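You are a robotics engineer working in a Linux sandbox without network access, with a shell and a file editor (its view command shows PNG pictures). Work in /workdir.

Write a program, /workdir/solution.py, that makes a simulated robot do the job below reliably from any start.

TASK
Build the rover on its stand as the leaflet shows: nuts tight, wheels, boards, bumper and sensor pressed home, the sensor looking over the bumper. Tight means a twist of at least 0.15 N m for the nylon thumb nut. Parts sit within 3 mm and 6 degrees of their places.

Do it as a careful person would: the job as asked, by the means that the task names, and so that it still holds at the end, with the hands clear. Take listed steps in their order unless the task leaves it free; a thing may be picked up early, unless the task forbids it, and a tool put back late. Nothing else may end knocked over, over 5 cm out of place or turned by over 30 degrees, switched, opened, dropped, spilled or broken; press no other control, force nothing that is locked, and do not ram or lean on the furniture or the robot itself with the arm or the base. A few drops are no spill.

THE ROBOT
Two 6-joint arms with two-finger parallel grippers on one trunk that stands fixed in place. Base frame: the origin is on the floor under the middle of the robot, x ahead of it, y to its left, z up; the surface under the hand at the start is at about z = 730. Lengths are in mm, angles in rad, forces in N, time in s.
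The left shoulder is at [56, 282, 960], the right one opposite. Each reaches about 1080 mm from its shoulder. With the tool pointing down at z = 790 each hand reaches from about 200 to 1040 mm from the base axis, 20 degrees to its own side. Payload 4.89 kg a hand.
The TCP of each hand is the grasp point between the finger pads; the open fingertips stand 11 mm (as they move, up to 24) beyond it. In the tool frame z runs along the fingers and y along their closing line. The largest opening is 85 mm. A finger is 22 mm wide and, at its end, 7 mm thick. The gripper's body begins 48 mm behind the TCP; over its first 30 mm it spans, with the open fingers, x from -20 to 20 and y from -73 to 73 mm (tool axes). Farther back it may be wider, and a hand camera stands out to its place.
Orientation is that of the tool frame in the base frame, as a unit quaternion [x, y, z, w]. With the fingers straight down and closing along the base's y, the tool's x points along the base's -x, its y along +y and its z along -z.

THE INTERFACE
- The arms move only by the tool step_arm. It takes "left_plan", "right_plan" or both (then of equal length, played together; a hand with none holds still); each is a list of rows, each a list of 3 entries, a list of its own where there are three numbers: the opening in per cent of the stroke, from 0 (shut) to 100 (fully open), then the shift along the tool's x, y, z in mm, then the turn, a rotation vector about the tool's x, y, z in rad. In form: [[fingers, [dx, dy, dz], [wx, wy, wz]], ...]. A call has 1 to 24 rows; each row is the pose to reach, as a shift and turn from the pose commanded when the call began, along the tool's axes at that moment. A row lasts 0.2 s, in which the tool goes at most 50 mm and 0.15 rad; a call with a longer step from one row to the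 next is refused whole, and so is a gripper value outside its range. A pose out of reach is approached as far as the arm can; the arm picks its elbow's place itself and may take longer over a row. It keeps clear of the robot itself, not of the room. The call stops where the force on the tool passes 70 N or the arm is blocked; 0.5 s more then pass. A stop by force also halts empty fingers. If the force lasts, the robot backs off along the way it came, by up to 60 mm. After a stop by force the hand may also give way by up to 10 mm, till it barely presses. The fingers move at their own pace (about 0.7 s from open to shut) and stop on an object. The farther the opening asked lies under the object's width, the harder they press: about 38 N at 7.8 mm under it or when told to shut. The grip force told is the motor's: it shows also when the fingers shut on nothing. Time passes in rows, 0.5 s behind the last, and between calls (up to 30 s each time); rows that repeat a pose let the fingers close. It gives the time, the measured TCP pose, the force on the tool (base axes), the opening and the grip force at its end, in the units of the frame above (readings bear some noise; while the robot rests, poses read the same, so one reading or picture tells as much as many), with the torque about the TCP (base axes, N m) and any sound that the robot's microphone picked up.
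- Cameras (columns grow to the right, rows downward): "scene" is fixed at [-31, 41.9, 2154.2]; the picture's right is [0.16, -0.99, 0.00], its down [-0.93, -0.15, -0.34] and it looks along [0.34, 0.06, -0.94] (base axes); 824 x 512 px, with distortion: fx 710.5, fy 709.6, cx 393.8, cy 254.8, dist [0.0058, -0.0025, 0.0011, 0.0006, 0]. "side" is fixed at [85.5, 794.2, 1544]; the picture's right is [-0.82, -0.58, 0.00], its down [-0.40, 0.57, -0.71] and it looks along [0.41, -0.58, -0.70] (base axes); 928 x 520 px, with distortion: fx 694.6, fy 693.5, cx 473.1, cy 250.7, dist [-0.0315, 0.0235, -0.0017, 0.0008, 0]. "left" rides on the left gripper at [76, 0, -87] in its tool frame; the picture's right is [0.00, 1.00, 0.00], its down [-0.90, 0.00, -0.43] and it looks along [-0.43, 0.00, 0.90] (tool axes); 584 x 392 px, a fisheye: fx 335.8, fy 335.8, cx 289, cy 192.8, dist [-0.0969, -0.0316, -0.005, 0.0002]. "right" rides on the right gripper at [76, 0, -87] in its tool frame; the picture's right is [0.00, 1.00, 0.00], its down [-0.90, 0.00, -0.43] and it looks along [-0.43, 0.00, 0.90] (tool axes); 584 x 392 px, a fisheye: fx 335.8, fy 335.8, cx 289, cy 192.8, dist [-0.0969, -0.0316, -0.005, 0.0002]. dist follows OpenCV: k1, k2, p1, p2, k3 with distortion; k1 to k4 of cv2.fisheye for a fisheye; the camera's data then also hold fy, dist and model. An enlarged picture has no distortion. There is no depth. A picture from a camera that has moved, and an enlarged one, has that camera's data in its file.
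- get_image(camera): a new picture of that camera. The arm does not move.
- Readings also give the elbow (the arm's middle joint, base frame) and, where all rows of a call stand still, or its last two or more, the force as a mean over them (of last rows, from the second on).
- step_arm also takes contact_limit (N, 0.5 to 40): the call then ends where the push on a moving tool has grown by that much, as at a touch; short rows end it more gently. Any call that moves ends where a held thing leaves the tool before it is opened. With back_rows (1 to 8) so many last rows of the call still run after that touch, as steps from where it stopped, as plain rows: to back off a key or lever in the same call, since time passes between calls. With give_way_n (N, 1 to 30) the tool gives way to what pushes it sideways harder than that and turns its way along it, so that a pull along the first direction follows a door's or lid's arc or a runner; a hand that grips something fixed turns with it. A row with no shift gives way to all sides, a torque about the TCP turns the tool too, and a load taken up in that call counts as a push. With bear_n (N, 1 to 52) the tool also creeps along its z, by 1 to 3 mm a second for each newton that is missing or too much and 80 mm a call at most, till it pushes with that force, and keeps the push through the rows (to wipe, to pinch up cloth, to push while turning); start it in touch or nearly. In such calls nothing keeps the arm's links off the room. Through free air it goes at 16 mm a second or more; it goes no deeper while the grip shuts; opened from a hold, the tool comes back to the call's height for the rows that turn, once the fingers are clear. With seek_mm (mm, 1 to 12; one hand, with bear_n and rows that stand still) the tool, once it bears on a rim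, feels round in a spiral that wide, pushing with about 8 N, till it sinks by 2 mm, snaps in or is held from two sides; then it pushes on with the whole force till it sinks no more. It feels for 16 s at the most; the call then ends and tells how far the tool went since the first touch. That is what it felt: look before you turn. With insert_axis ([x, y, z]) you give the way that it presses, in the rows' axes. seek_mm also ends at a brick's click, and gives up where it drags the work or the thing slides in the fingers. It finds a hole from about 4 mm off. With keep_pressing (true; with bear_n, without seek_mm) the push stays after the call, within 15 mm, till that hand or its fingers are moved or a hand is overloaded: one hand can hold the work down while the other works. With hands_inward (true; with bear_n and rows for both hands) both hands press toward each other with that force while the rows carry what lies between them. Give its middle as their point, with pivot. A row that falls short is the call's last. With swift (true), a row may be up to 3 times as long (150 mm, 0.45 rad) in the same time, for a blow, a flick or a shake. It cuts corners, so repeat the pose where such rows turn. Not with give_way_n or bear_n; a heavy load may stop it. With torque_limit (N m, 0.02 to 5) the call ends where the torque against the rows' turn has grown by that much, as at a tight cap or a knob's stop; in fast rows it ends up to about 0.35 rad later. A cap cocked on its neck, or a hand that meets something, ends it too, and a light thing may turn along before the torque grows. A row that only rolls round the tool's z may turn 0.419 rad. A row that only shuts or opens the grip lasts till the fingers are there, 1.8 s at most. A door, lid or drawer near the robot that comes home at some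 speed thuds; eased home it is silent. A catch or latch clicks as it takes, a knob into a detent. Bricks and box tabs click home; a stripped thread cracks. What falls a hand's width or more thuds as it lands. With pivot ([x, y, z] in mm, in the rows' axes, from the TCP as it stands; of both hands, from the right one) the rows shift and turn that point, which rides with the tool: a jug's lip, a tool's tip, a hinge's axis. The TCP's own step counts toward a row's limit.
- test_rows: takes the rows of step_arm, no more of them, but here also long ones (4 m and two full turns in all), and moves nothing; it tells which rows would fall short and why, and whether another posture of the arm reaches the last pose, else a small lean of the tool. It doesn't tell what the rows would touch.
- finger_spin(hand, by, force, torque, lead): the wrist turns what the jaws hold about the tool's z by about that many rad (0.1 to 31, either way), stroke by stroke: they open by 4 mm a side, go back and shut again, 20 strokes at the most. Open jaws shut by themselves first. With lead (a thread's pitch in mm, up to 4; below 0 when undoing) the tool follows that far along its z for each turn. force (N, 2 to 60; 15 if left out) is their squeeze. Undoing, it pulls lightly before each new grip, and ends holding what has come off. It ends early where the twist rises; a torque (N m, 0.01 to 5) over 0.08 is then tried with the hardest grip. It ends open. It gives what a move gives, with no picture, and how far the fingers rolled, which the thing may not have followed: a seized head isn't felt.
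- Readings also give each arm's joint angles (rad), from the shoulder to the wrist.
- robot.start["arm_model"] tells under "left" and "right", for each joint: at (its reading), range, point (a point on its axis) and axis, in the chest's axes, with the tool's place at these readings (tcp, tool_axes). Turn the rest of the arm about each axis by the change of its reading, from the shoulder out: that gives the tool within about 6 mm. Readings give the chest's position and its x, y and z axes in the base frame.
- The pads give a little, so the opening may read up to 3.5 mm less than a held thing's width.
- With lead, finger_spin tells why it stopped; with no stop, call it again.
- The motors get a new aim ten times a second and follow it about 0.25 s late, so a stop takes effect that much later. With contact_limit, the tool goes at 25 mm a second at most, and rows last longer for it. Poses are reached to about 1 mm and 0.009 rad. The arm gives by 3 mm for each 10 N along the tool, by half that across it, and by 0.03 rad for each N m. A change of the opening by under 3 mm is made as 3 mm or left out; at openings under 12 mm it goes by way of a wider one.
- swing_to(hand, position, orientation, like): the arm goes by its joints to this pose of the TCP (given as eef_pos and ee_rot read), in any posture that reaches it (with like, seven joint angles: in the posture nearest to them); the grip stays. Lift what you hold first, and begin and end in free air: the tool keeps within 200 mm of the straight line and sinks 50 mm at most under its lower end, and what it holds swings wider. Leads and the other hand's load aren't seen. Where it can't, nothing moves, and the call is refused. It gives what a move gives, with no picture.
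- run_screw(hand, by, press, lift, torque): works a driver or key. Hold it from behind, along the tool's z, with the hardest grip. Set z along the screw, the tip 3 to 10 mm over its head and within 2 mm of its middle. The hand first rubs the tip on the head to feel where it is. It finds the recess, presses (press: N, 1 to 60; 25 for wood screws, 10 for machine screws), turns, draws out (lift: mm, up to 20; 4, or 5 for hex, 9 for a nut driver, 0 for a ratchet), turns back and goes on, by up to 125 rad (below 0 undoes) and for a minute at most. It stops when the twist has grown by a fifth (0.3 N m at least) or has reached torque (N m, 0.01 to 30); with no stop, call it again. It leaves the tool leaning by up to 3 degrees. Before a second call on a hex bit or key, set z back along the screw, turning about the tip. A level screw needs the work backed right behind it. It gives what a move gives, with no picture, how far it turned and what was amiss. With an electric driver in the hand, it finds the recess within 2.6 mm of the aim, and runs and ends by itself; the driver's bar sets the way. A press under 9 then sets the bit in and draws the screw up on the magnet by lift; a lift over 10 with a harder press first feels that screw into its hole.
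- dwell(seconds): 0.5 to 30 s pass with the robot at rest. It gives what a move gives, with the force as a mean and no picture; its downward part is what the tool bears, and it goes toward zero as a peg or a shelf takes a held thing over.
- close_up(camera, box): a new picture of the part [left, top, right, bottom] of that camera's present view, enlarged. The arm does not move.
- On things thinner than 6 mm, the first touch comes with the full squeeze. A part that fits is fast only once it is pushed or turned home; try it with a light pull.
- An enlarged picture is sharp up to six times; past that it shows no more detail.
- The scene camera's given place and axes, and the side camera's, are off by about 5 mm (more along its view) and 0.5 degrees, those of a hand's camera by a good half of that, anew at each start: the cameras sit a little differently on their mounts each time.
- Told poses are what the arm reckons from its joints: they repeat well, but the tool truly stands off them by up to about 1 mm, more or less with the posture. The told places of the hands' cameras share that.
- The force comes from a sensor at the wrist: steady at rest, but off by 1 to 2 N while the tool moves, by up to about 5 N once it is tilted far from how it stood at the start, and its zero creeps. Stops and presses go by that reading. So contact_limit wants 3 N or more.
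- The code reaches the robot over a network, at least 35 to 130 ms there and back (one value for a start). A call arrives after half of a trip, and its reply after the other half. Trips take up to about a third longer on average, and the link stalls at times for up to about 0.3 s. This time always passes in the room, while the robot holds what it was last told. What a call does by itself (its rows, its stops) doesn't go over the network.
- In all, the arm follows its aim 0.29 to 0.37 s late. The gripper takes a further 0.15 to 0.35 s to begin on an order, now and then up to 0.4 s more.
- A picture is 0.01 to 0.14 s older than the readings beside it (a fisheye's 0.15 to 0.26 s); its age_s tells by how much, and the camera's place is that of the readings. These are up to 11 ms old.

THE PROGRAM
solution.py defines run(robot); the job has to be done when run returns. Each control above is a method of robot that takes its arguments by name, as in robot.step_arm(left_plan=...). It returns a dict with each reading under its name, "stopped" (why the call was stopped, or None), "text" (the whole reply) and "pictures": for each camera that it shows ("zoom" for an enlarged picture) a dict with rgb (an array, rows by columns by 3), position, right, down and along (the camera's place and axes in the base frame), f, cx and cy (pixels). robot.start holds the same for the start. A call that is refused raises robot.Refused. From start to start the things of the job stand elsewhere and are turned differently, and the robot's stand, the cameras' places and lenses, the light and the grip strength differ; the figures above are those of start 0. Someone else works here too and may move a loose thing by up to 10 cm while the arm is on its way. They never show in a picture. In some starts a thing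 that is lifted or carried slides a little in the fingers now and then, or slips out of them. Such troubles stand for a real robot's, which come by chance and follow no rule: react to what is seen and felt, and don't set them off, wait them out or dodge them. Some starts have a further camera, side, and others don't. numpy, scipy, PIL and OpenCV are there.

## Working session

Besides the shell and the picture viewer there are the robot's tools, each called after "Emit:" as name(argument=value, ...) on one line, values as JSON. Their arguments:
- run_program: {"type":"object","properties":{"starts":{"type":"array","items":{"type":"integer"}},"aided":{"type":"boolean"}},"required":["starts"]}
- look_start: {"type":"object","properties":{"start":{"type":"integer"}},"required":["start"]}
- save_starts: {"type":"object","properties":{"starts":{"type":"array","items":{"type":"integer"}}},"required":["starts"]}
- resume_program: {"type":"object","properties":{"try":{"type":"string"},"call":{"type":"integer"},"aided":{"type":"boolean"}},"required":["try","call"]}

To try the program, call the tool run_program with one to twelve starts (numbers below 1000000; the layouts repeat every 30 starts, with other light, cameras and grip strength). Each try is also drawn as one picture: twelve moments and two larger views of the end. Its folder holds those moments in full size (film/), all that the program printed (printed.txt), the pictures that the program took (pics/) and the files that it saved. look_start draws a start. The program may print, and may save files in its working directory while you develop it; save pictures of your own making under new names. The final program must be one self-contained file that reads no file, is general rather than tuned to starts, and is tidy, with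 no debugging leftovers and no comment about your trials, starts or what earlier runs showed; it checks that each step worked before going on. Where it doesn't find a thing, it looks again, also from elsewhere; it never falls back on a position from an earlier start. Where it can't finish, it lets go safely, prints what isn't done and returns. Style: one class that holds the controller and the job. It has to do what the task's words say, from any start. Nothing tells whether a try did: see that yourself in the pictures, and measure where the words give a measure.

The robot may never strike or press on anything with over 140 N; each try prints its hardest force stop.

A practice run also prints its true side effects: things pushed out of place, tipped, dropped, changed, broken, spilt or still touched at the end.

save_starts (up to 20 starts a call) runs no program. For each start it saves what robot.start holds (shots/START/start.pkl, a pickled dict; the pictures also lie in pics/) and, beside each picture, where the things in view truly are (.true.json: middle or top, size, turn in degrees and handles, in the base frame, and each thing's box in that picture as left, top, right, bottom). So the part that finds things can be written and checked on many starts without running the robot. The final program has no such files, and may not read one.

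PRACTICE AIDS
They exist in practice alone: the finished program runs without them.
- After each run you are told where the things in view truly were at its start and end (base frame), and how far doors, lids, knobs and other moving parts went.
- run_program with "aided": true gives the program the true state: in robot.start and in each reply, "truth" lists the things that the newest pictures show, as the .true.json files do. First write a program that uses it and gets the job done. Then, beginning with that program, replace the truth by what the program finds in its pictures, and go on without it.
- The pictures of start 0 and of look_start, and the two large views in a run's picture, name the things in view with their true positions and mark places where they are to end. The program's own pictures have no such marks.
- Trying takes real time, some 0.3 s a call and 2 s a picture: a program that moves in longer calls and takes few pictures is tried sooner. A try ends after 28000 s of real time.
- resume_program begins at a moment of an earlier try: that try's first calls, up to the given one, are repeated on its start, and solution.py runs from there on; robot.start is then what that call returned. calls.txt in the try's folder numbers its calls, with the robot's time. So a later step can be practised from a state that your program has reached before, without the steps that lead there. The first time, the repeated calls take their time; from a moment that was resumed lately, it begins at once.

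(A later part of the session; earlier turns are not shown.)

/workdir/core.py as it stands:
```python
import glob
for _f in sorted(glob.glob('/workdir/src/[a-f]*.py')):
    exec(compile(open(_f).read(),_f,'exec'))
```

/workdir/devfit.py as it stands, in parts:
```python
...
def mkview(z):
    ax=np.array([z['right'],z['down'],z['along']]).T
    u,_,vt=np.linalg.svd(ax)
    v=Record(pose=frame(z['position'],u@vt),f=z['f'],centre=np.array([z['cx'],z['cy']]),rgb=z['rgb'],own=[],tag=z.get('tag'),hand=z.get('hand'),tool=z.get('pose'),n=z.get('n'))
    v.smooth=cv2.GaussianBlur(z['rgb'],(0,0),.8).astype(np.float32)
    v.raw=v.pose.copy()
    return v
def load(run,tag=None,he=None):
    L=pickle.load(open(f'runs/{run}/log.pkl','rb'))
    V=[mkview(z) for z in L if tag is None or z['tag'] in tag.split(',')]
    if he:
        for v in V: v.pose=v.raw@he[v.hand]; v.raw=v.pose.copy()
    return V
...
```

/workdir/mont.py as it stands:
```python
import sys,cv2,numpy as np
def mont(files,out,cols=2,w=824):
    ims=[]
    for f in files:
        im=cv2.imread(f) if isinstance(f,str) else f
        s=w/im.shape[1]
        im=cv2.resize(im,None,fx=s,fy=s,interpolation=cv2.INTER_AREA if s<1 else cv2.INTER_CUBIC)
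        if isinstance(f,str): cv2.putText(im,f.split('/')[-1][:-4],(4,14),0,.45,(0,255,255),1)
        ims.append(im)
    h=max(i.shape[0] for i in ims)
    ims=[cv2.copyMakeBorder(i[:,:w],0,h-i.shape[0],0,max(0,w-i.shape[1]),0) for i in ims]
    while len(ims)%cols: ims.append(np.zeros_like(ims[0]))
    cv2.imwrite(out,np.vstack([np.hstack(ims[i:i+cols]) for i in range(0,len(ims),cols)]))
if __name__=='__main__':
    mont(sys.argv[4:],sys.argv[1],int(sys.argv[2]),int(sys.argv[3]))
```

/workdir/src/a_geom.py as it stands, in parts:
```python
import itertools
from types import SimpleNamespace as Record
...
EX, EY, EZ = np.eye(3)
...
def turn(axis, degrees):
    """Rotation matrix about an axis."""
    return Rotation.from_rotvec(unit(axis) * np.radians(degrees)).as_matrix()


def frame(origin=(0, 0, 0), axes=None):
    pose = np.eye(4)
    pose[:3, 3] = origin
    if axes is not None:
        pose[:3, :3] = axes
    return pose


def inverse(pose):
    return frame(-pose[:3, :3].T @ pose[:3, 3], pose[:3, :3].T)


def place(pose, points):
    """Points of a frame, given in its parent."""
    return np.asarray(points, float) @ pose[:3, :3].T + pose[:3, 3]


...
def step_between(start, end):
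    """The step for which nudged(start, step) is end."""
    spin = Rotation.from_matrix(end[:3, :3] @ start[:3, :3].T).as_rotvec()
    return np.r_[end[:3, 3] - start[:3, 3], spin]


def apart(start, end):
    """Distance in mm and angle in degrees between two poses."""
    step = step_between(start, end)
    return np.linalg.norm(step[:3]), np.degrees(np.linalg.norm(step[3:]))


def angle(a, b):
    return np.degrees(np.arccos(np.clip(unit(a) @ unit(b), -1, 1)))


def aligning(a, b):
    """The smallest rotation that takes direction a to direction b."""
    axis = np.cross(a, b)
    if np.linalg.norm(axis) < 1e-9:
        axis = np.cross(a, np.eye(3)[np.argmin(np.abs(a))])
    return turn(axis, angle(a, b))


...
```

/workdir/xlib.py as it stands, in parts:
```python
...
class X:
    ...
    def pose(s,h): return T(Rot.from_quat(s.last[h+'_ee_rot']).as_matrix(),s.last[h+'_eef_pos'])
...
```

View /workdir/v/a.png

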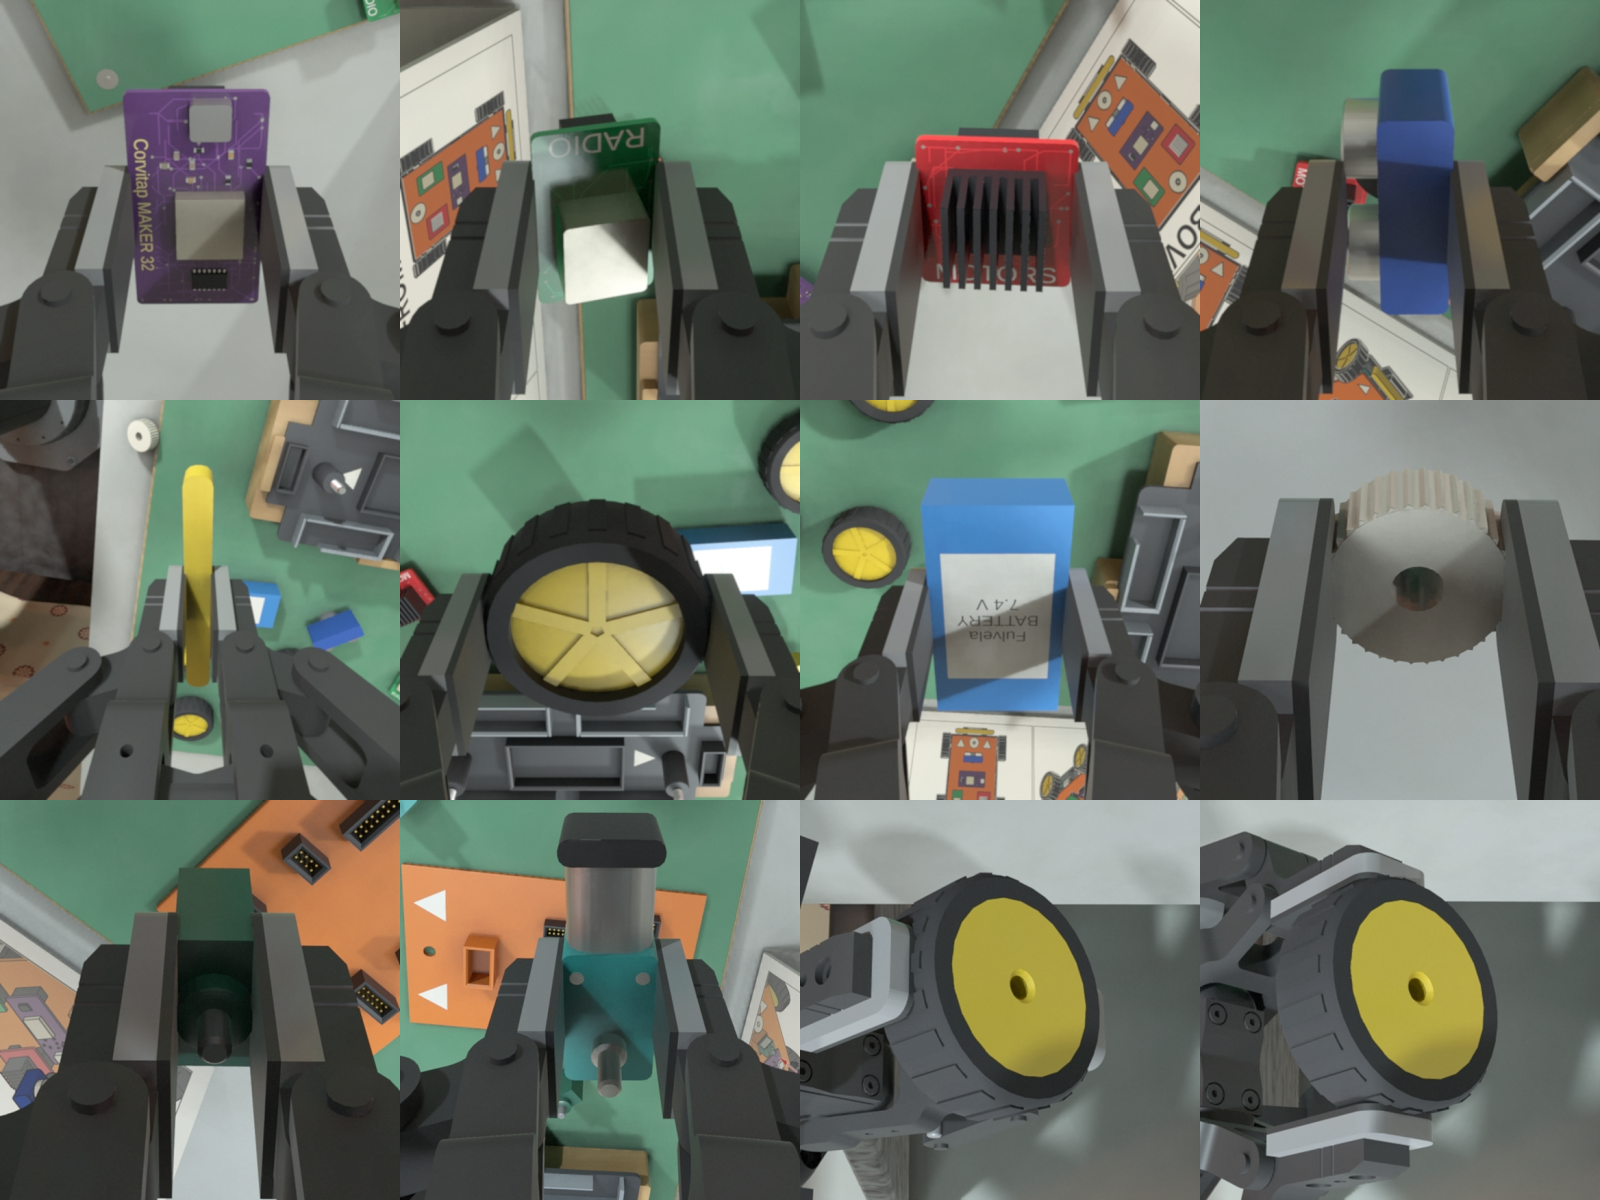

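View /workdir/v/b.png

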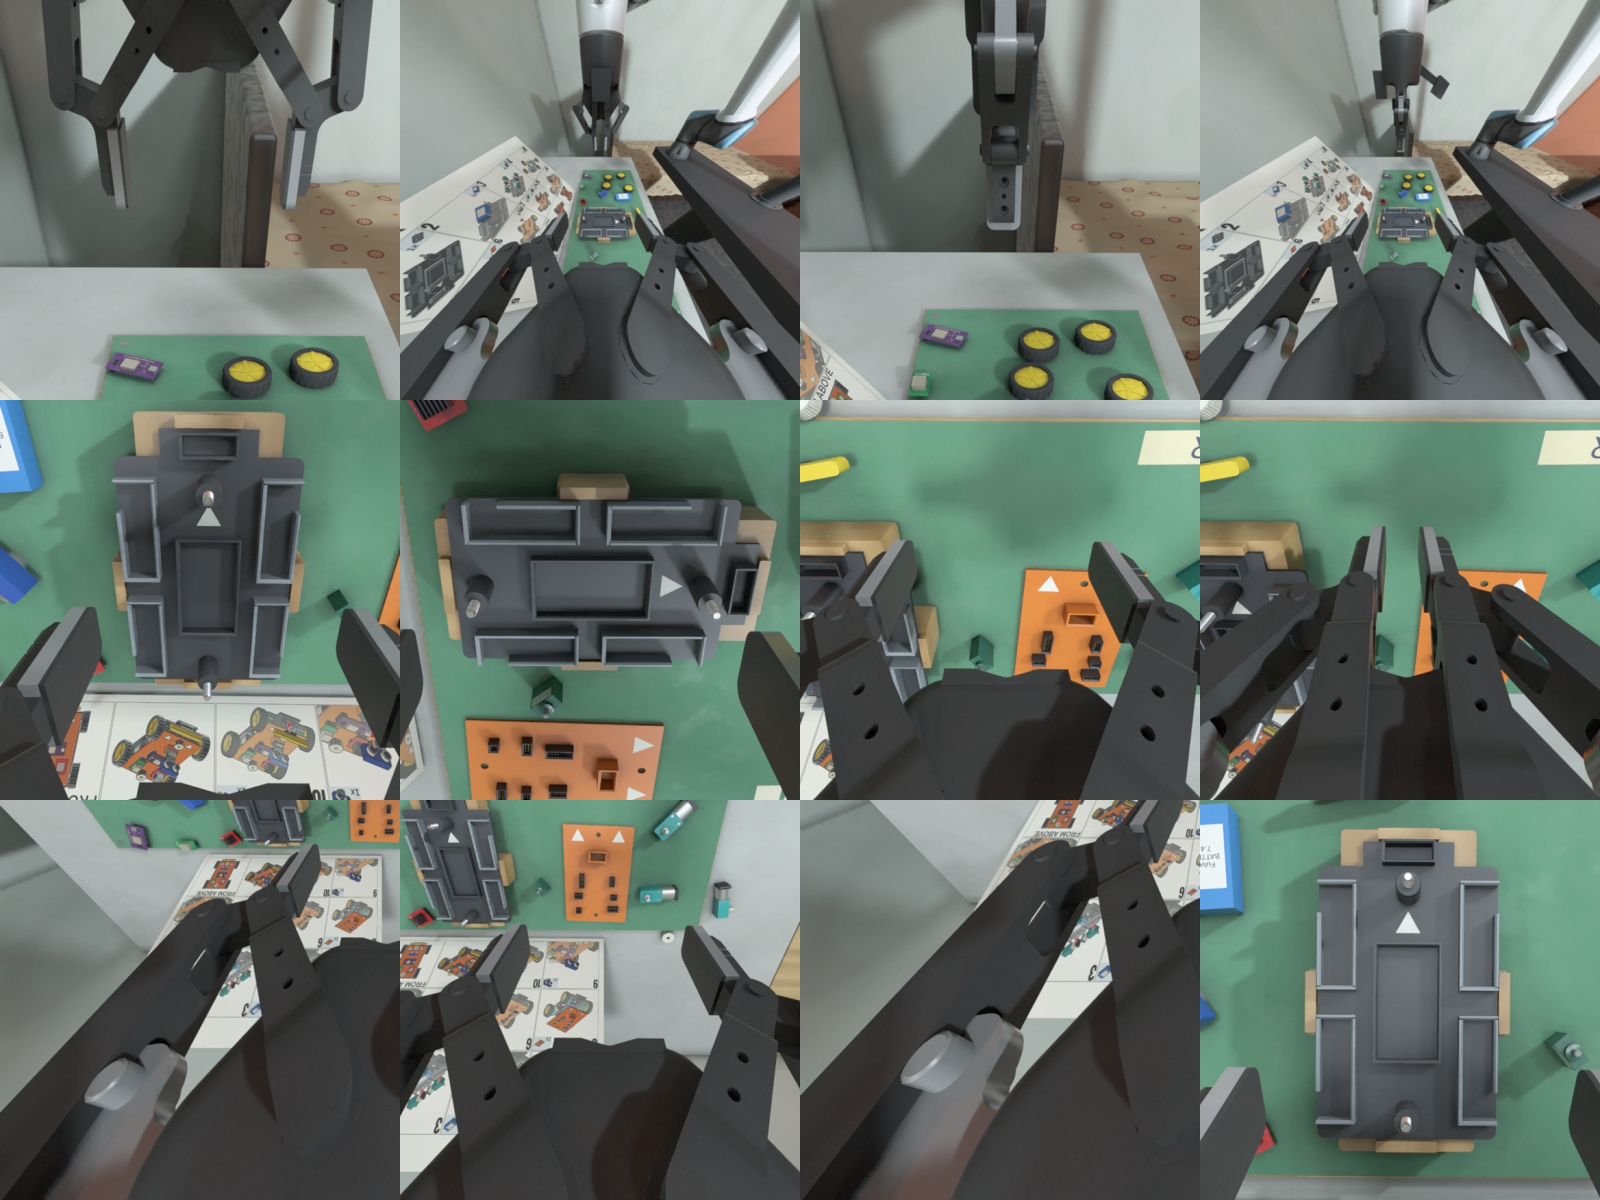

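View /workdir/v/m0.png

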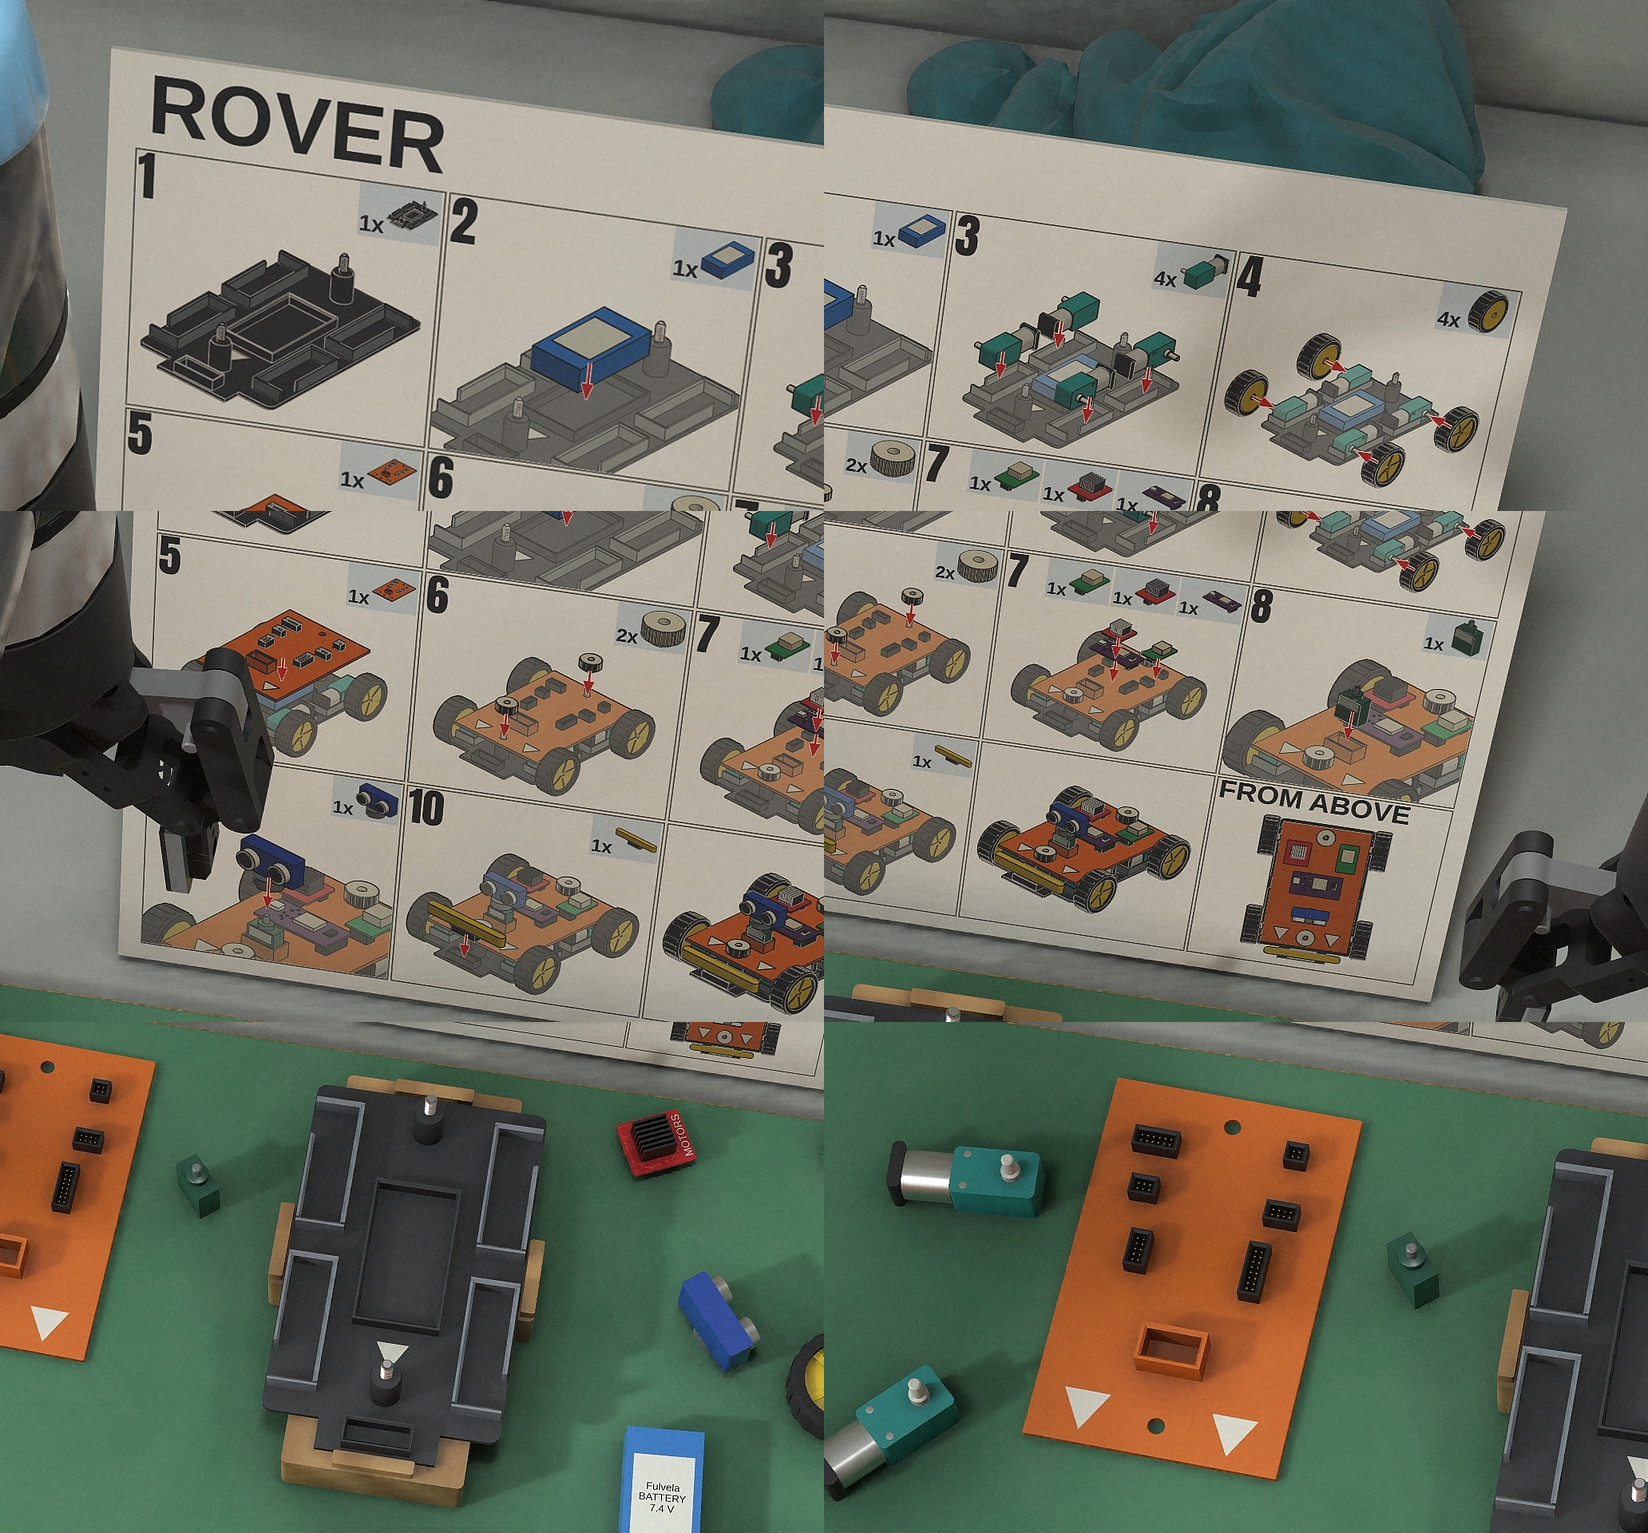

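```bash
cd /workdir && df -h . | tail -1; python -c "
from devfit import *
np.set_printoptions(precision=4)
for h in ('left','right'):
  M=[]
  for k in range(30):
    s=pickle.load(open(f'shots/{k}/start.pkl','rb')); z=s['pictures'][h]
    Tl=frame(s[h+'_eef_pos'],Rotation.from_quat(s[h+'_ee_rot']).as_matrix())
    m=inverse(Tl)@mkview(z).pose; M.append(np.r_[m[:3,3],m[:3,2],m[:3,0],s[h+'_eef_pos'],z['f'],s['chest position']])
  M=np.array(M); print(h,M.mean(0),M.std(0),M.min(0)[9:12],M.max(0)[9:12],sep='\n')
print([pickle.load(open(f'shots/{k}/start.pkl','rb'))['arm_model']['left']['point'][0] for k in range(0,30,4)])
K=np.array([[335.8,0,289],[0,335.8,192.8],[0,0,1]]);D=np.array([-0.0969,-0.0316,-0.005,0.0002])
L=pickle.load(open('runs/008_start0/log.pkl','rb'))+pickle.load(open('runs/006_start0/log.pkl','rb'))[::25]
for z in L:
  if 'box' not in z: continue
  b=z['box']; c=np.array([[b[0],b[1]],[b[2],b[3]],[b[0],b[3]],[b[2],b[1]]],float)
  u=cv2.fisheye.undistortPoints(c[None],K,D)[0]*z['f']+[z['cx'],z['cy']]
  print(b,z['f'],z['cx'],z['cy'],u.min(0).round(),u.max(0).round())
" | cut -c1-170 | head -50
```

```text
/dev/vda        252G  2.4G   79G   3% /
left
[  76.3926    0.0122  -87.6586   -0.4302   -0.0001    0.9027   -0.        1.        0.0001  571.5167  194.3067 1066.4267  335.8       0.0033    0.01    960.02  ]
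[ 0.6177  0.4789  0.2446  0.0007  0.0011  0.0003  0.0012  0.      0.001  48.2558 91.5937 31.0111  0.      0.1197  0.1193  0.0872]
[ 471.2   38.1 1008.2]
[ 669.5  377.9 1113.5]
right
[  76.3646    0.0291  -86.1988   -0.4302   -0.0001    0.9028   -0.0002    1.        0.0001  589.8867 -291.3433 1060.4133  335.8       0.0033    0.01    960.02  ]
[  0.3071   0.3716   0.1499   0.0006   0.001    0.0003   0.0011   0.       0.0009  65.3841 102.8206  28.8751   0.       0.1197   0.1193   0.0872]
[ 474.7 -518.7 1007.1]
[ 709.1 -146.3 1114.5]
[[60.0, 420.0, 0.0], [60.0, 420.0, 0.0], [60.0, 420.0, 0.0], [60.0, 420.0, 0.0], [60.0, 420.0, 0.0], [60.0, 420.0, 0.0], [60.0, 420.0, 0.0], [60.0, 420.0, 0.0]]
[181, 0, 395, 50] 722.2 295.0 722.4 [ -0. 196.] [584. 369.]
[181, 0, 395, 50] 722.2 295.0 722.4 [ -0. 196.] [584. 369.]
[181, 0, 395, 50] 722.2 295.0 722.4 [ -0. 196.] [584. 369.]
[0, 0, 584, 150] 136.1 291.8 291.8 [-1.361e+08 -1.361e+08] [523. 260.]
[165, 0, 412, 61] 610.2 293.1 648.7 [ -0. 192.] [584. 372.]
[0, 0, 584, 150] 136.1 291.8 291.8 [-1.361e+08 -1.361e+08] [523. 260.]
[119, 112, 443, 330] 487.2 310.8 235.1 [-0. 98.] [584. 486.]
[54, 220, 300, 385] 391.0 568.6 43.3 [-0. 75.] [584. 509.]
[268, 222, 517, 390] 404.4 30.2 34.7 [-0. 70.] [584. 514.]
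[197, 110, 374, 229] 1043.2 304.2 370.1 [-0. 96.] [584. 487.]
[173, 124, 436, 301] 654.2 251.5 244.6 [-0. 94.] [584. 489.]
[131, 54, 417, 246] 567.8 329.6 385.9 [-0. 96.] [584. 487.]
[139, 44, 419, 232] 574.8 317.5 412.3 [-0. 97.] [584. 487.]
[146, 95, 421, 280] 629.9 305.7 304.0 [-0. 95.] [584. 489.]
[127, 0, 442, 170] 445.2 303.5 487.7 [ -0. 126.] [584. 454.]
[121, 112, 446, 330] 485.6 304.8 235.5 [-0. 99.] [584. 485.]
[53, 221, 299, 386] 382.0 570.3 42.1 [-0. 74.] [584. 509.]
[268, 221, 518, 389] 402.4 29.8 37.5 [-0. 71.] [584. 512.]
[197, 110, 374, 229] 1043.2 304.2 370.1 [-0. 96.] [584. 487.]
[174, 123, 438, 300] 651.3 247.7 247.0 [-0. 95.] [584. 489.]
[188, 134, 446, 307] 658.2 218.3 224.0 [-0. 94.] [584. 490.]
[190, 48, 456, 226] 602.4 203.3 423.0 [-0. 93.] [584. 491.]
[146, 96, 421, 281] 630.5 305.7 301.7 [-0. 95.] [584. 489.]
[125, 0, 439, 169] 446.6 310.1 490.0 [ -0. 125.] [584. 455.]
[0, 198, 320, 392] 258.8 554.9 28.7 [-2.588e+08 -2.588e+08] [584. 214.]
[95, 197, 481, 392] 314.2 294.6 138.5 [ -0. 143.] [584. 441.]
[0, 273, 200, 392] 308.8 662.0 -78.4 [-3.088e+08 -3.088e+08] [575. 152.]
[156, 105, 421, 282] 663.5 293.0 290.0 [-0. 97.] [584. 487.]
[225, 210, 334, 283] 1719.9 344.1 5.2 [-0. 94.] [584. 490.]
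[292, 171, 407, 248] 1588.3 -14.4 206.6 [-0. 97.] [584. 487.]
[223, 149, 353, 236] 1472.0 296.4 293.1 [-0. 96.] [584. 487.]
[243, 144, 327, 200] 2178.6 318.6 429.5 [ 15. 107.] [569. 477.]
[240, 161, 336, 225] 2017.2 298.1 290.9 [-0. 97.] [584. 487.]
[232, 153, 347, 230] 1673.7 289.2 298.1 [-0. 96.] [584. 487.]
```

```bash
cd /workdir && python -c "
from mont import mont
mont([f'shots/{k}/pics/000_scene.png' for k in (1,2,7,9,13,16,21,23,27)],'v/a.png',3,600)
import json,glob,collections
c=collections.Counter()
for k in range(30):
    T={}
    for f in glob.glob(f'shots/{k}/pics/*.true.json'):
        for t in json.load(open(f))['things']: T[(t['name'],tuple(t['centre']))]=t
    odd=[(t['name'].split()[-1],t['tilt'],int(t['foot_top_z'][0]),int(t['foot_top_z'][1])) for t in T.values() if t['tilt']>2 or t['foot_top_z'][0]!=741]
    print(k,len(T),odd)
"
```

```text
0 16 [('motor', 90, 730, 752), ('nut', 0, 730, 744), ('nut', 32, 727, 752)]
1 16 [('motor', 14, 730, 778), ('controller', 0, 730, 743)]
2 16 [('motor', 11, 730, 774), ('servo', 90, 730, 742), ('nut', 0, 730, 744)]
3 16 [('motor', 16, 730, 778), ('motor', 16, 730, 778), ('nut', 30, 725, 753)]
4 16 [('motor', 18, 730, 782), ('motor', 16, 730, 778), ('board', 36, 723, 762)]
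5 16 [('motor', 0, 730, 763), ('motor', 21, 730, 776), ('nut', 0, 730, 744)]
6 16 [('nut', 0, 730, 744), ('controller', 0, 730, 743)]
7 16 [('motor', 15, 730, 779), ('wheel', 0, 730, 750), ('nut', 39, 724, 755), ('nut', 90, 730, 753)]
8 16 [('motor', 23, 730, 778), ('motor', 0, 730, 763), ('nut', 90, 725, 757), ('controller', 0, 730, 743)]
9 16 [('motor', 18, 730, 781), ('motor', 90, 730, 752), ('nut', 0, 730, 744)]
10 16 [('motor', 0, 730, 763), ('motor', 11, 730, 775), ('servo', 90, 730, 742)]
11 16 [('motor', 17, 730, 777), ('motor', 10, 730, 774), ('motor', 11, 730, 775), ('receiver', 22, 729, 761)]
12 16 [('motor', 11, 730, 775), ('motor', 12, 730, 776), ('wheel', 15, 730, 764), ('nut', 90, 725, 757)]
13 16 [('motor', 24, 730, 777), ('motor', 10, 730, 774), ('nut', 0, 730, 744), ('board', 18, 726, 758)]
14 16 [('motor', 24, 730, 778), ('motor', 17, 730, 777)]
15 16 [('motor', 90, 730, 752), ('motor', 0, 730, 763), ('nut', 0, 730, 744), ('nut', 56, 725, 757), ('controller', 15, 728, 759)]
16 16 [('motor', 0, 730, 763), ('motor', 12, 730, 776), ('nut', 180, 730, 744), ('nut', 0, 730, 744), ('receiver', 40, 723, 755)]
17 16 [('motor', 15, 730, 779), ('motor', 0, 730, 763), ('board', 0, 730, 752)]
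18 16 [('motor', 12, 730, 775)]
19 16 [('motor', 20, 730, 777), ('wheel', 18, 727, 769)]
20 16 [('motor', 19, 730, 778), ('motor', 14, 730, 774), ('wheel', 0, 730, 750), ('nut', 90, 725, 757)]
21 16 [('motor', 0, 730, 763)]
22 16 [('motor', 10, 730, 774), ('wheel', 18, 727, 769), ('nut', 0, 730, 744)]
23 16 [('motor', 11, 730, 774), ('wheel', 20, 728, 770), ('nut', 90, 725, 757)]
24 16 [('motor', 0, 730, 763), ('controller', 12, 729, 756)]
25 16 [('motor', 11, 730, 774), ('motor', 13, 730, 776), ('board', 0, 730, 752)]
26 16 [('motor', 90, 730, 752), ('motor', 0, 730, 763), ('board', 28, 727, 766)]
27 16 [('motor', 0, 730, 763), ('servo', 90, 730, 742), ('controller', 12, 729, 756)]
28 16 [('motor', 18, 730, 781), ('motor', 20, 730, 777), ('motor', 0, 730, 763), ('nut', 58, 725, 757), ('board', 0, 730, 752)]
29 16 [('motor', 13, 730, 777), ('receiver', 0, 730, 748)]
```

View /workdir/v/a.png

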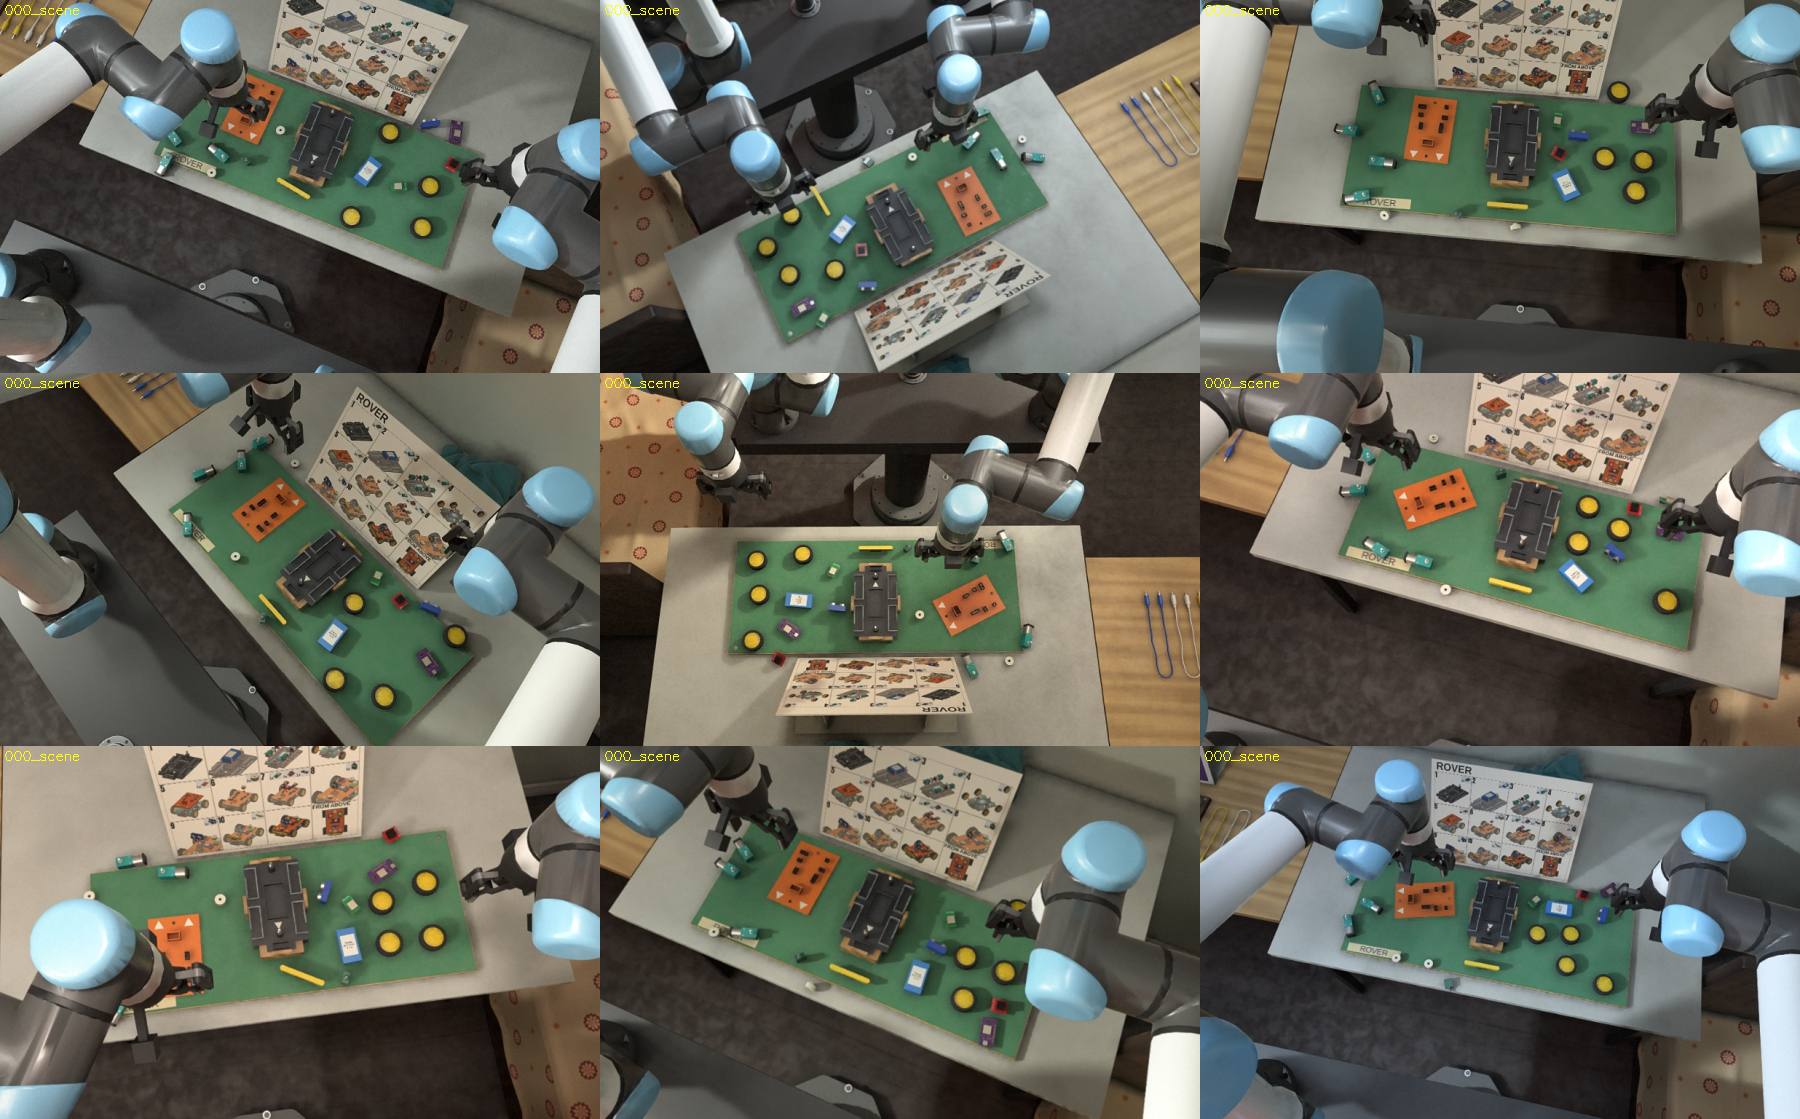

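```bash
cd /workdir && cat > src/e_arm.py <<'EOF'
# ---------------------------------------------------------------- arm, gripper and hand camera

SIDES = {"left": 1, "right": -1}
DOWN = np.diag([-1.0, 1.0, -1.0])
SHOULDER = np.array([60.0, 420.0, 960.0])
UPPER_ARM, FOREARM, WRIST_ASIDE, WRIST_LINK, HAND_LENGTH = 425.0, 392.2, 134.0, 100.0, 242.0
JOINT_LIMITS = np.array([(-2.9, 2.9), (-1.6, 1.9), (0.3, 2.7), (-1.1, 4.7), (0.35, 2.8), (-2.98, 2.98)])
STROKE = 85.2


def posture(hand, pose):
    """The arm's joint angles for a tool pose, with its wrist joints' places; None if out of reach."""
    mirror = np.array([1, SIDES[hand], 1])
    x, z = pose[:3, 0] * mirror, pose[:3, 2] * mirror
    wrist = pose[:3, 3] * mirror - HAND_LENGTH * z - SHOULDER
    out = math.hypot(wrist[0], wrist[1])
    if out < 270 or wrist[0] < 150:
        return None
    heading = math.atan2(wrist[1], wrist[0]) + math.asin(WRIST_ASIDE / out)
    ahead = np.array([math.cos(heading), math.sin(heading), 0])
    aside = np.array([-ahead[1], ahead[0], 0])
    pitch = math.atan2(-z[2], -z @ ahead)
    link = math.sin(pitch) * ahead - math.cos(pitch) * EZ
    knuckle = wrist - WRIST_LINK * link
    far, high = knuckle @ ahead, knuckle[2]
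    bend = (far ** 2 + high ** 2 - UPPER_ARM ** 2 - FOREARM ** 2) / (2 * UPPER_ARM * FOREARM)
    if abs(bend) > 1:
        return None
    elbow = math.acos(bend)
    lean = math.atan2(far, high) - math.atan2(FOREARM * math.sin(elbow), UPPER_ARM + FOREARM * bend)
    roll = math.atan2(np.cross(link, x) @ z, -link @ x)
    angles = np.array([-heading, lean, elbow, lean + elbow + pitch - math.pi / 2, math.acos(-z @ aside), roll])
    if np.any(angles < JOINT_LIMITS[:, 0]) or np.any(angles > JOINT_LIMITS[:, 1]):
        return None
    places = np.array([wrist, wrist + 15 * link, knuckle, knuckle + WRIST_ASIDE * aside]) + SHOULDER
    return Record(angles=angles, places=places * mirror, elbow=elbow, roll=roll * SIDES[hand])


def route(hand, start, end, shares):
    """Poses along a straight move, the wrist rolling the way that stays inside its range."""
    swing = Rotation.from_matrix(aligning(start[:3, 2], end[:3, 2])).as_rotvec()
    swung = Rotation.from_rotvec(swing).as_matrix() @ start[:3, :3]
    roll = math.atan2(end[:3, 0] @ swung[:, 1], end[:3, 0] @ swung[:, 0])
    first, last = posture(hand, start), posture(hand, end)
    if first and last:
        roll += 2 * np.pi * round((first.roll - last.roll - roll) / (2 * np.pi))
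    shares = np.asarray(shares, float)[:, None]
    poses = np.tile(np.eye(4), (len(shares), 1, 1))
    poses[:, :3, :3] = (Rotation.from_rotvec(shares * swing).as_matrix() @ start[:3, :3]
                        @ Rotation.from_rotvec(shares * roll * EZ).as_matrix())
    poses[:, :3, 3] = start[:3, 3] + shares * (end[:3, 3] - start[:3, 3])
    return poses, np.hypot(np.linalg.norm(swing), roll) if angle(start[:3, 2], end[:3, 2]) > 0.01 else abs(roll)


def fingertip(opening):
    """How far the fingertips stand beyond the TCP."""
    return math.sqrt(57.5 ** 2 - (37 - (STROKE - opening) / 2) ** 2) - 33
EOF
cat >> core.py <<'EOF'
EOF
sed -i 's/^import itertools$/import itertools\nimport math/' src/a_geom.py
python -c "
from devfit import *
np.set_printoptions(precision=3)
L=pickle.load(open('runs/008_start0/log.pkl','rb'))
for z in L[0:28:2]:
    h=z['hand']; p=posture(h,z['pose']); j=np.delete(z['last'][h+'_joint angles'],2)
    print(h,j,None if p is None else p.angles-j)
rng=np.random.default_rng(0)
for h in SIDES:
  for k in range(4):
    a=frame((550,0,900),turn(EZ,rng.uniform(-180,180))@turn(EY,20)@DOWN); b=frame((600,100,900),turn(EZ,rng.uniform(-180,180))@turn(EX,30)@DOWN)
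    P,ang=route(h,a,b,np.linspace(0,1,9)); print(h,round(ang,2),np.abs(P[-1]-b).max().round(6),np.array([q.angles[5] if q else np.nan for q in (posture(h,p) for p in P)]))
"
```

```text
left [-0.248  0.262  1.904  1.688  0.504  1.033] [ 0.     0.     0.001 -0.     0.001  0.   ]
left [-0.248  0.262  1.904  1.688  0.504  1.033] [-0.    -0.     0.001 -0.001  0.001 -0.   ]
left [-0.248  0.262  1.904  1.688  0.504  1.033] [ 0.     0.     0.001 -0.     0.001  0.   ]
left [0.37  0.344 1.819 2.159 1.573 0.374] [ 0.001 -0.001 -0.    -0.001  0.001  0.001]
left [0.6   0.34  1.82  2.154 1.571 0.602] [ 0.     0.002 -0.001 -0.005 -0.001  0.002]
left [0.438 0.475 1.477 1.95  1.571 2.009] [-0.001 -0.     0.    -0.    -0.001  0.   ]
left [0.36  0.363 1.62  1.979 1.564 3.061] None
left [0.468 0.459 1.499 1.799 1.881 2.072] [-0.001 -0.002  0.003  0.002  0.    -0.002]
left [0.173 0.175 2.288 2.459 1.569 0.173] [-0.001 -0.    -0.    -0.002 -0.001 -0.001]
left [0.173 0.175 2.288 2.459 1.569 0.173] [-0.001  0.    -0.    -0.002 -0.001 -0.001]
right [0.817 0.641 1.344 1.983 1.573 0.822] [-0.     0.    -0.    -0.003 -0.001  0.001]
right [0.66  0.405 1.187 1.593 1.574 0.658] [ 0.001 -0.     0.     0.001  0.001  0.001]
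right [0.686 0.7   1.108 1.806 1.578 2.257] [-0.     0.     0.001  0.    -0.001 -0.   ]
right [0.494 0.935 0.649 1.189 1.368 0.452] [ 0.     0.001  0.    -0.001 -0.     0.001]
left 2.51 0.0 [ 1.214  0.944  0.669  0.389  0.104 -0.185 -0.48  -0.78  -1.087]
left 0.67 0.0 [-2.318 -2.385 -2.451 -2.517 -2.584 -2.653 -2.725 -2.801 -2.882]
left 0.82 0.0 [2.407 2.444 2.479 2.513 2.546 2.577 2.609 2.64  2.672]
left 0.91 0.0 [1.027 1.105 1.185 1.268 1.352 1.439 1.527 1.617 1.709]
right 2.42 0.0 [ 0.188 -0.085 -0.359 -0.633 -0.908 -1.184 -1.459 -1.735 -2.011]
right 1.23 0.0 [-1.345 -1.472 -1.6   -1.728 -1.857 -1.986 -2.115 -2.245 -2.376]
right 1.18 0.0 [-1.62  -1.736 -1.853 -1.97  -2.088 -2.205 -2.324 -2.442 -2.561]
right 3.61 0.0 [-0.815 -0.365  0.083  0.529  0.973  1.415  1.855  2.292  2.726]
```

```bash
cd /workdir && cat >> src/e_arm.py <<'EOF'


def lens_pixel(lens, direction):
    """Where a direction in a fisheye camera's own axes shows in its picture."""
    off = math.atan2(math.hypot(*direction[:2]), direction[2])
    radius = off * np.polyval(np.r_[lens["dist"][::-1], 1], off ** 2)
    return np.array([lens["cx"], lens["cy"]]) + lens["f"] * radius * direction[:2] / (math.hypot(*direction[:2]) + 1e-9)


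def camera_pose(picture):
    axes = np.column_stack([picture["right"], picture["down"], picture["along"]])
    return frame(picture["position"], Rotation.from_matrix(axes).as_matrix())
EOF
cat > survey0.py <<'EOF'
import sys; sys.path.insert(0,'/workdir')
from core import *
import pickle, time
class B:
    def __init__(s,robot):
        s.robot=robot; s.told=dict(robot.start); s.aim={h:s.tool(h) for h in SIDES}; s.log=[]
        s.lens={h:robot.start['pictures'][h] for h in SIDES}; s.mount={h:inverse(s.tool(h))@camera_pose(s.lens[h]) for h in SIDES}
    def tool(s,h): return frame(s.told[h+'_eef_pos'],Rotation.from_quat(s.told[h+'_ee_rot']).as_matrix())
    def move(s,h,P):
        a=s.aim[h]; _,ang=route(h,a,P,[1]); n=int(np.ceil(max(apart(a,P)[0]/46,ang/.135)))+3
        legs=int(np.ceil(n/22)); n=int(np.ceil((n-3)/legs))+3
        v=np.minimum(1,np.minimum(np.arange(1,n+1),np.arange(n,0,-1))/3.); sh=np.cumsum(v)/v.sum()
        for k in range(legs):
            poses,_=route(h,a,P,(k+sh)/legs); back=inverse(s.aim[h])
            rows=[[100,(back@p)[:3,3].tolist(),Rotation.from_matrix((back@p)[:3,:3]).as_rotvec().tolist()] for p in poses]
            r=s.robot.step_arm(**{h+'_plan':rows}); s.told.update(r); s.aim[h]=poses[-1]
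            if r['stopped']: print(r['text'])
        t1=s.tool(h); s.told.update(s.robot.dwell(seconds=.5))
        s.err.append(np.r_[step_between(P,t1),step_between(P,s.tool(h))])
    err=[]
    def snap(s,h,p,half,tag):
        q=place(inverse(s.tool(h)@s.mount[h]),p); a=half/q[2]
        c=np.array([lens_pixel(s.lens[h],q/q[2]+[k*a,0,0]) for k in (-1,1)]); y=np.clip(c[:,1].mean(),8,384)
        box=[int(max(0,c[0,0])),int(y-8),int(min(584,c[1,0])),int(y+8)]
        z=s.robot.close_up(camera=h,box=box)['pictures']['zoom']
        s.log.append(dict(z,tag=tag,hand=h,pose=s.tool(h),box=box))
        return Record(pose=camera_pose(z),f=z['f'],centre=np.array([z['cx'],z['cy']]),rgb=z['rgb'])
def run(robot):
    t0=time.time(); w0=time.monotonic()
    s=B(robot)
    for h,k in SIDES.items(): s.move(h,frame(np.r_[s.aim[h][:2,3],1130],DOWN))
    s.move('right',frame((430,-480,1130),DOWN))
    s.move('left',frame((600,20,1150),DOWN))
    v=s.snap('left',place(s.tool('left')@s.mount['left'],(0,-120,400)),430,'over')
    g=cv2.GaussianBlur(v.rgb,(0,0),1.5).astype(float)+4; m=((g[...,1]>1.2*g[...,0])&(g[...,1]>1.1*g[...,2])).astype(np.uint8)
    m=cv2.morphologyEx(m,cv2.MORPH_OPEN,np.ones((3,3)))
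    n,lab,st,_=cv2.connectedComponentsWithStats(m); big=[i for i in range(1,n) if st[i,4]>.2*st[1:,4].max()]
    yy,xx=np.nonzero(np.isin(lab,big)); d=np.c_[(np.c_[xx,yy]-v.centre)/v.f,np.ones(len(xx))]@v.pose[:3,:3].T
    P=v.pose[:3,3]+d*((741-v.pose[2,3])/d[:,2:]); r=cv2.minAreaRect(P[:,:2].astype(np.float32)); print('mat',np.round(r[0]),np.round(r[1]),round(r[2],1))
    cx,cy=r[0]
    for h,ys in (('left',(115,345)),('right',(-115,-345))):
        for y in ys:
            s.move(h,frame((cx+6,cy+y,1085),DOWN))
            for x in (-100,100): s.snap(h,(cx+x,cy+y,745),170,'tile')
            if abs(y)<200:
                s.snap(h,(cx+30,cy,770),170,'chassis')
                s.move(h,frame((cx+60,cy+y,1100),turn(EY,-25)@DOWN)); s.snap(h,(cx+240,cy,860),330,'leaf')
        s.move(h,frame((430,480*SIDES[h],1130),DOWN))
    np.set_printoptions(precision=2,suppress=True,linewidth=200)
    print(np.abs(np.array(s.err)).mean(0)*([1,1,1,57,57,57]*2),s.told['time_s'],round(time.time()-t0))
    pickle.dump(s.log,open('log.pkl','wb'))
EOF
cp survey0.py solution.py
```

```text
(no output)
```

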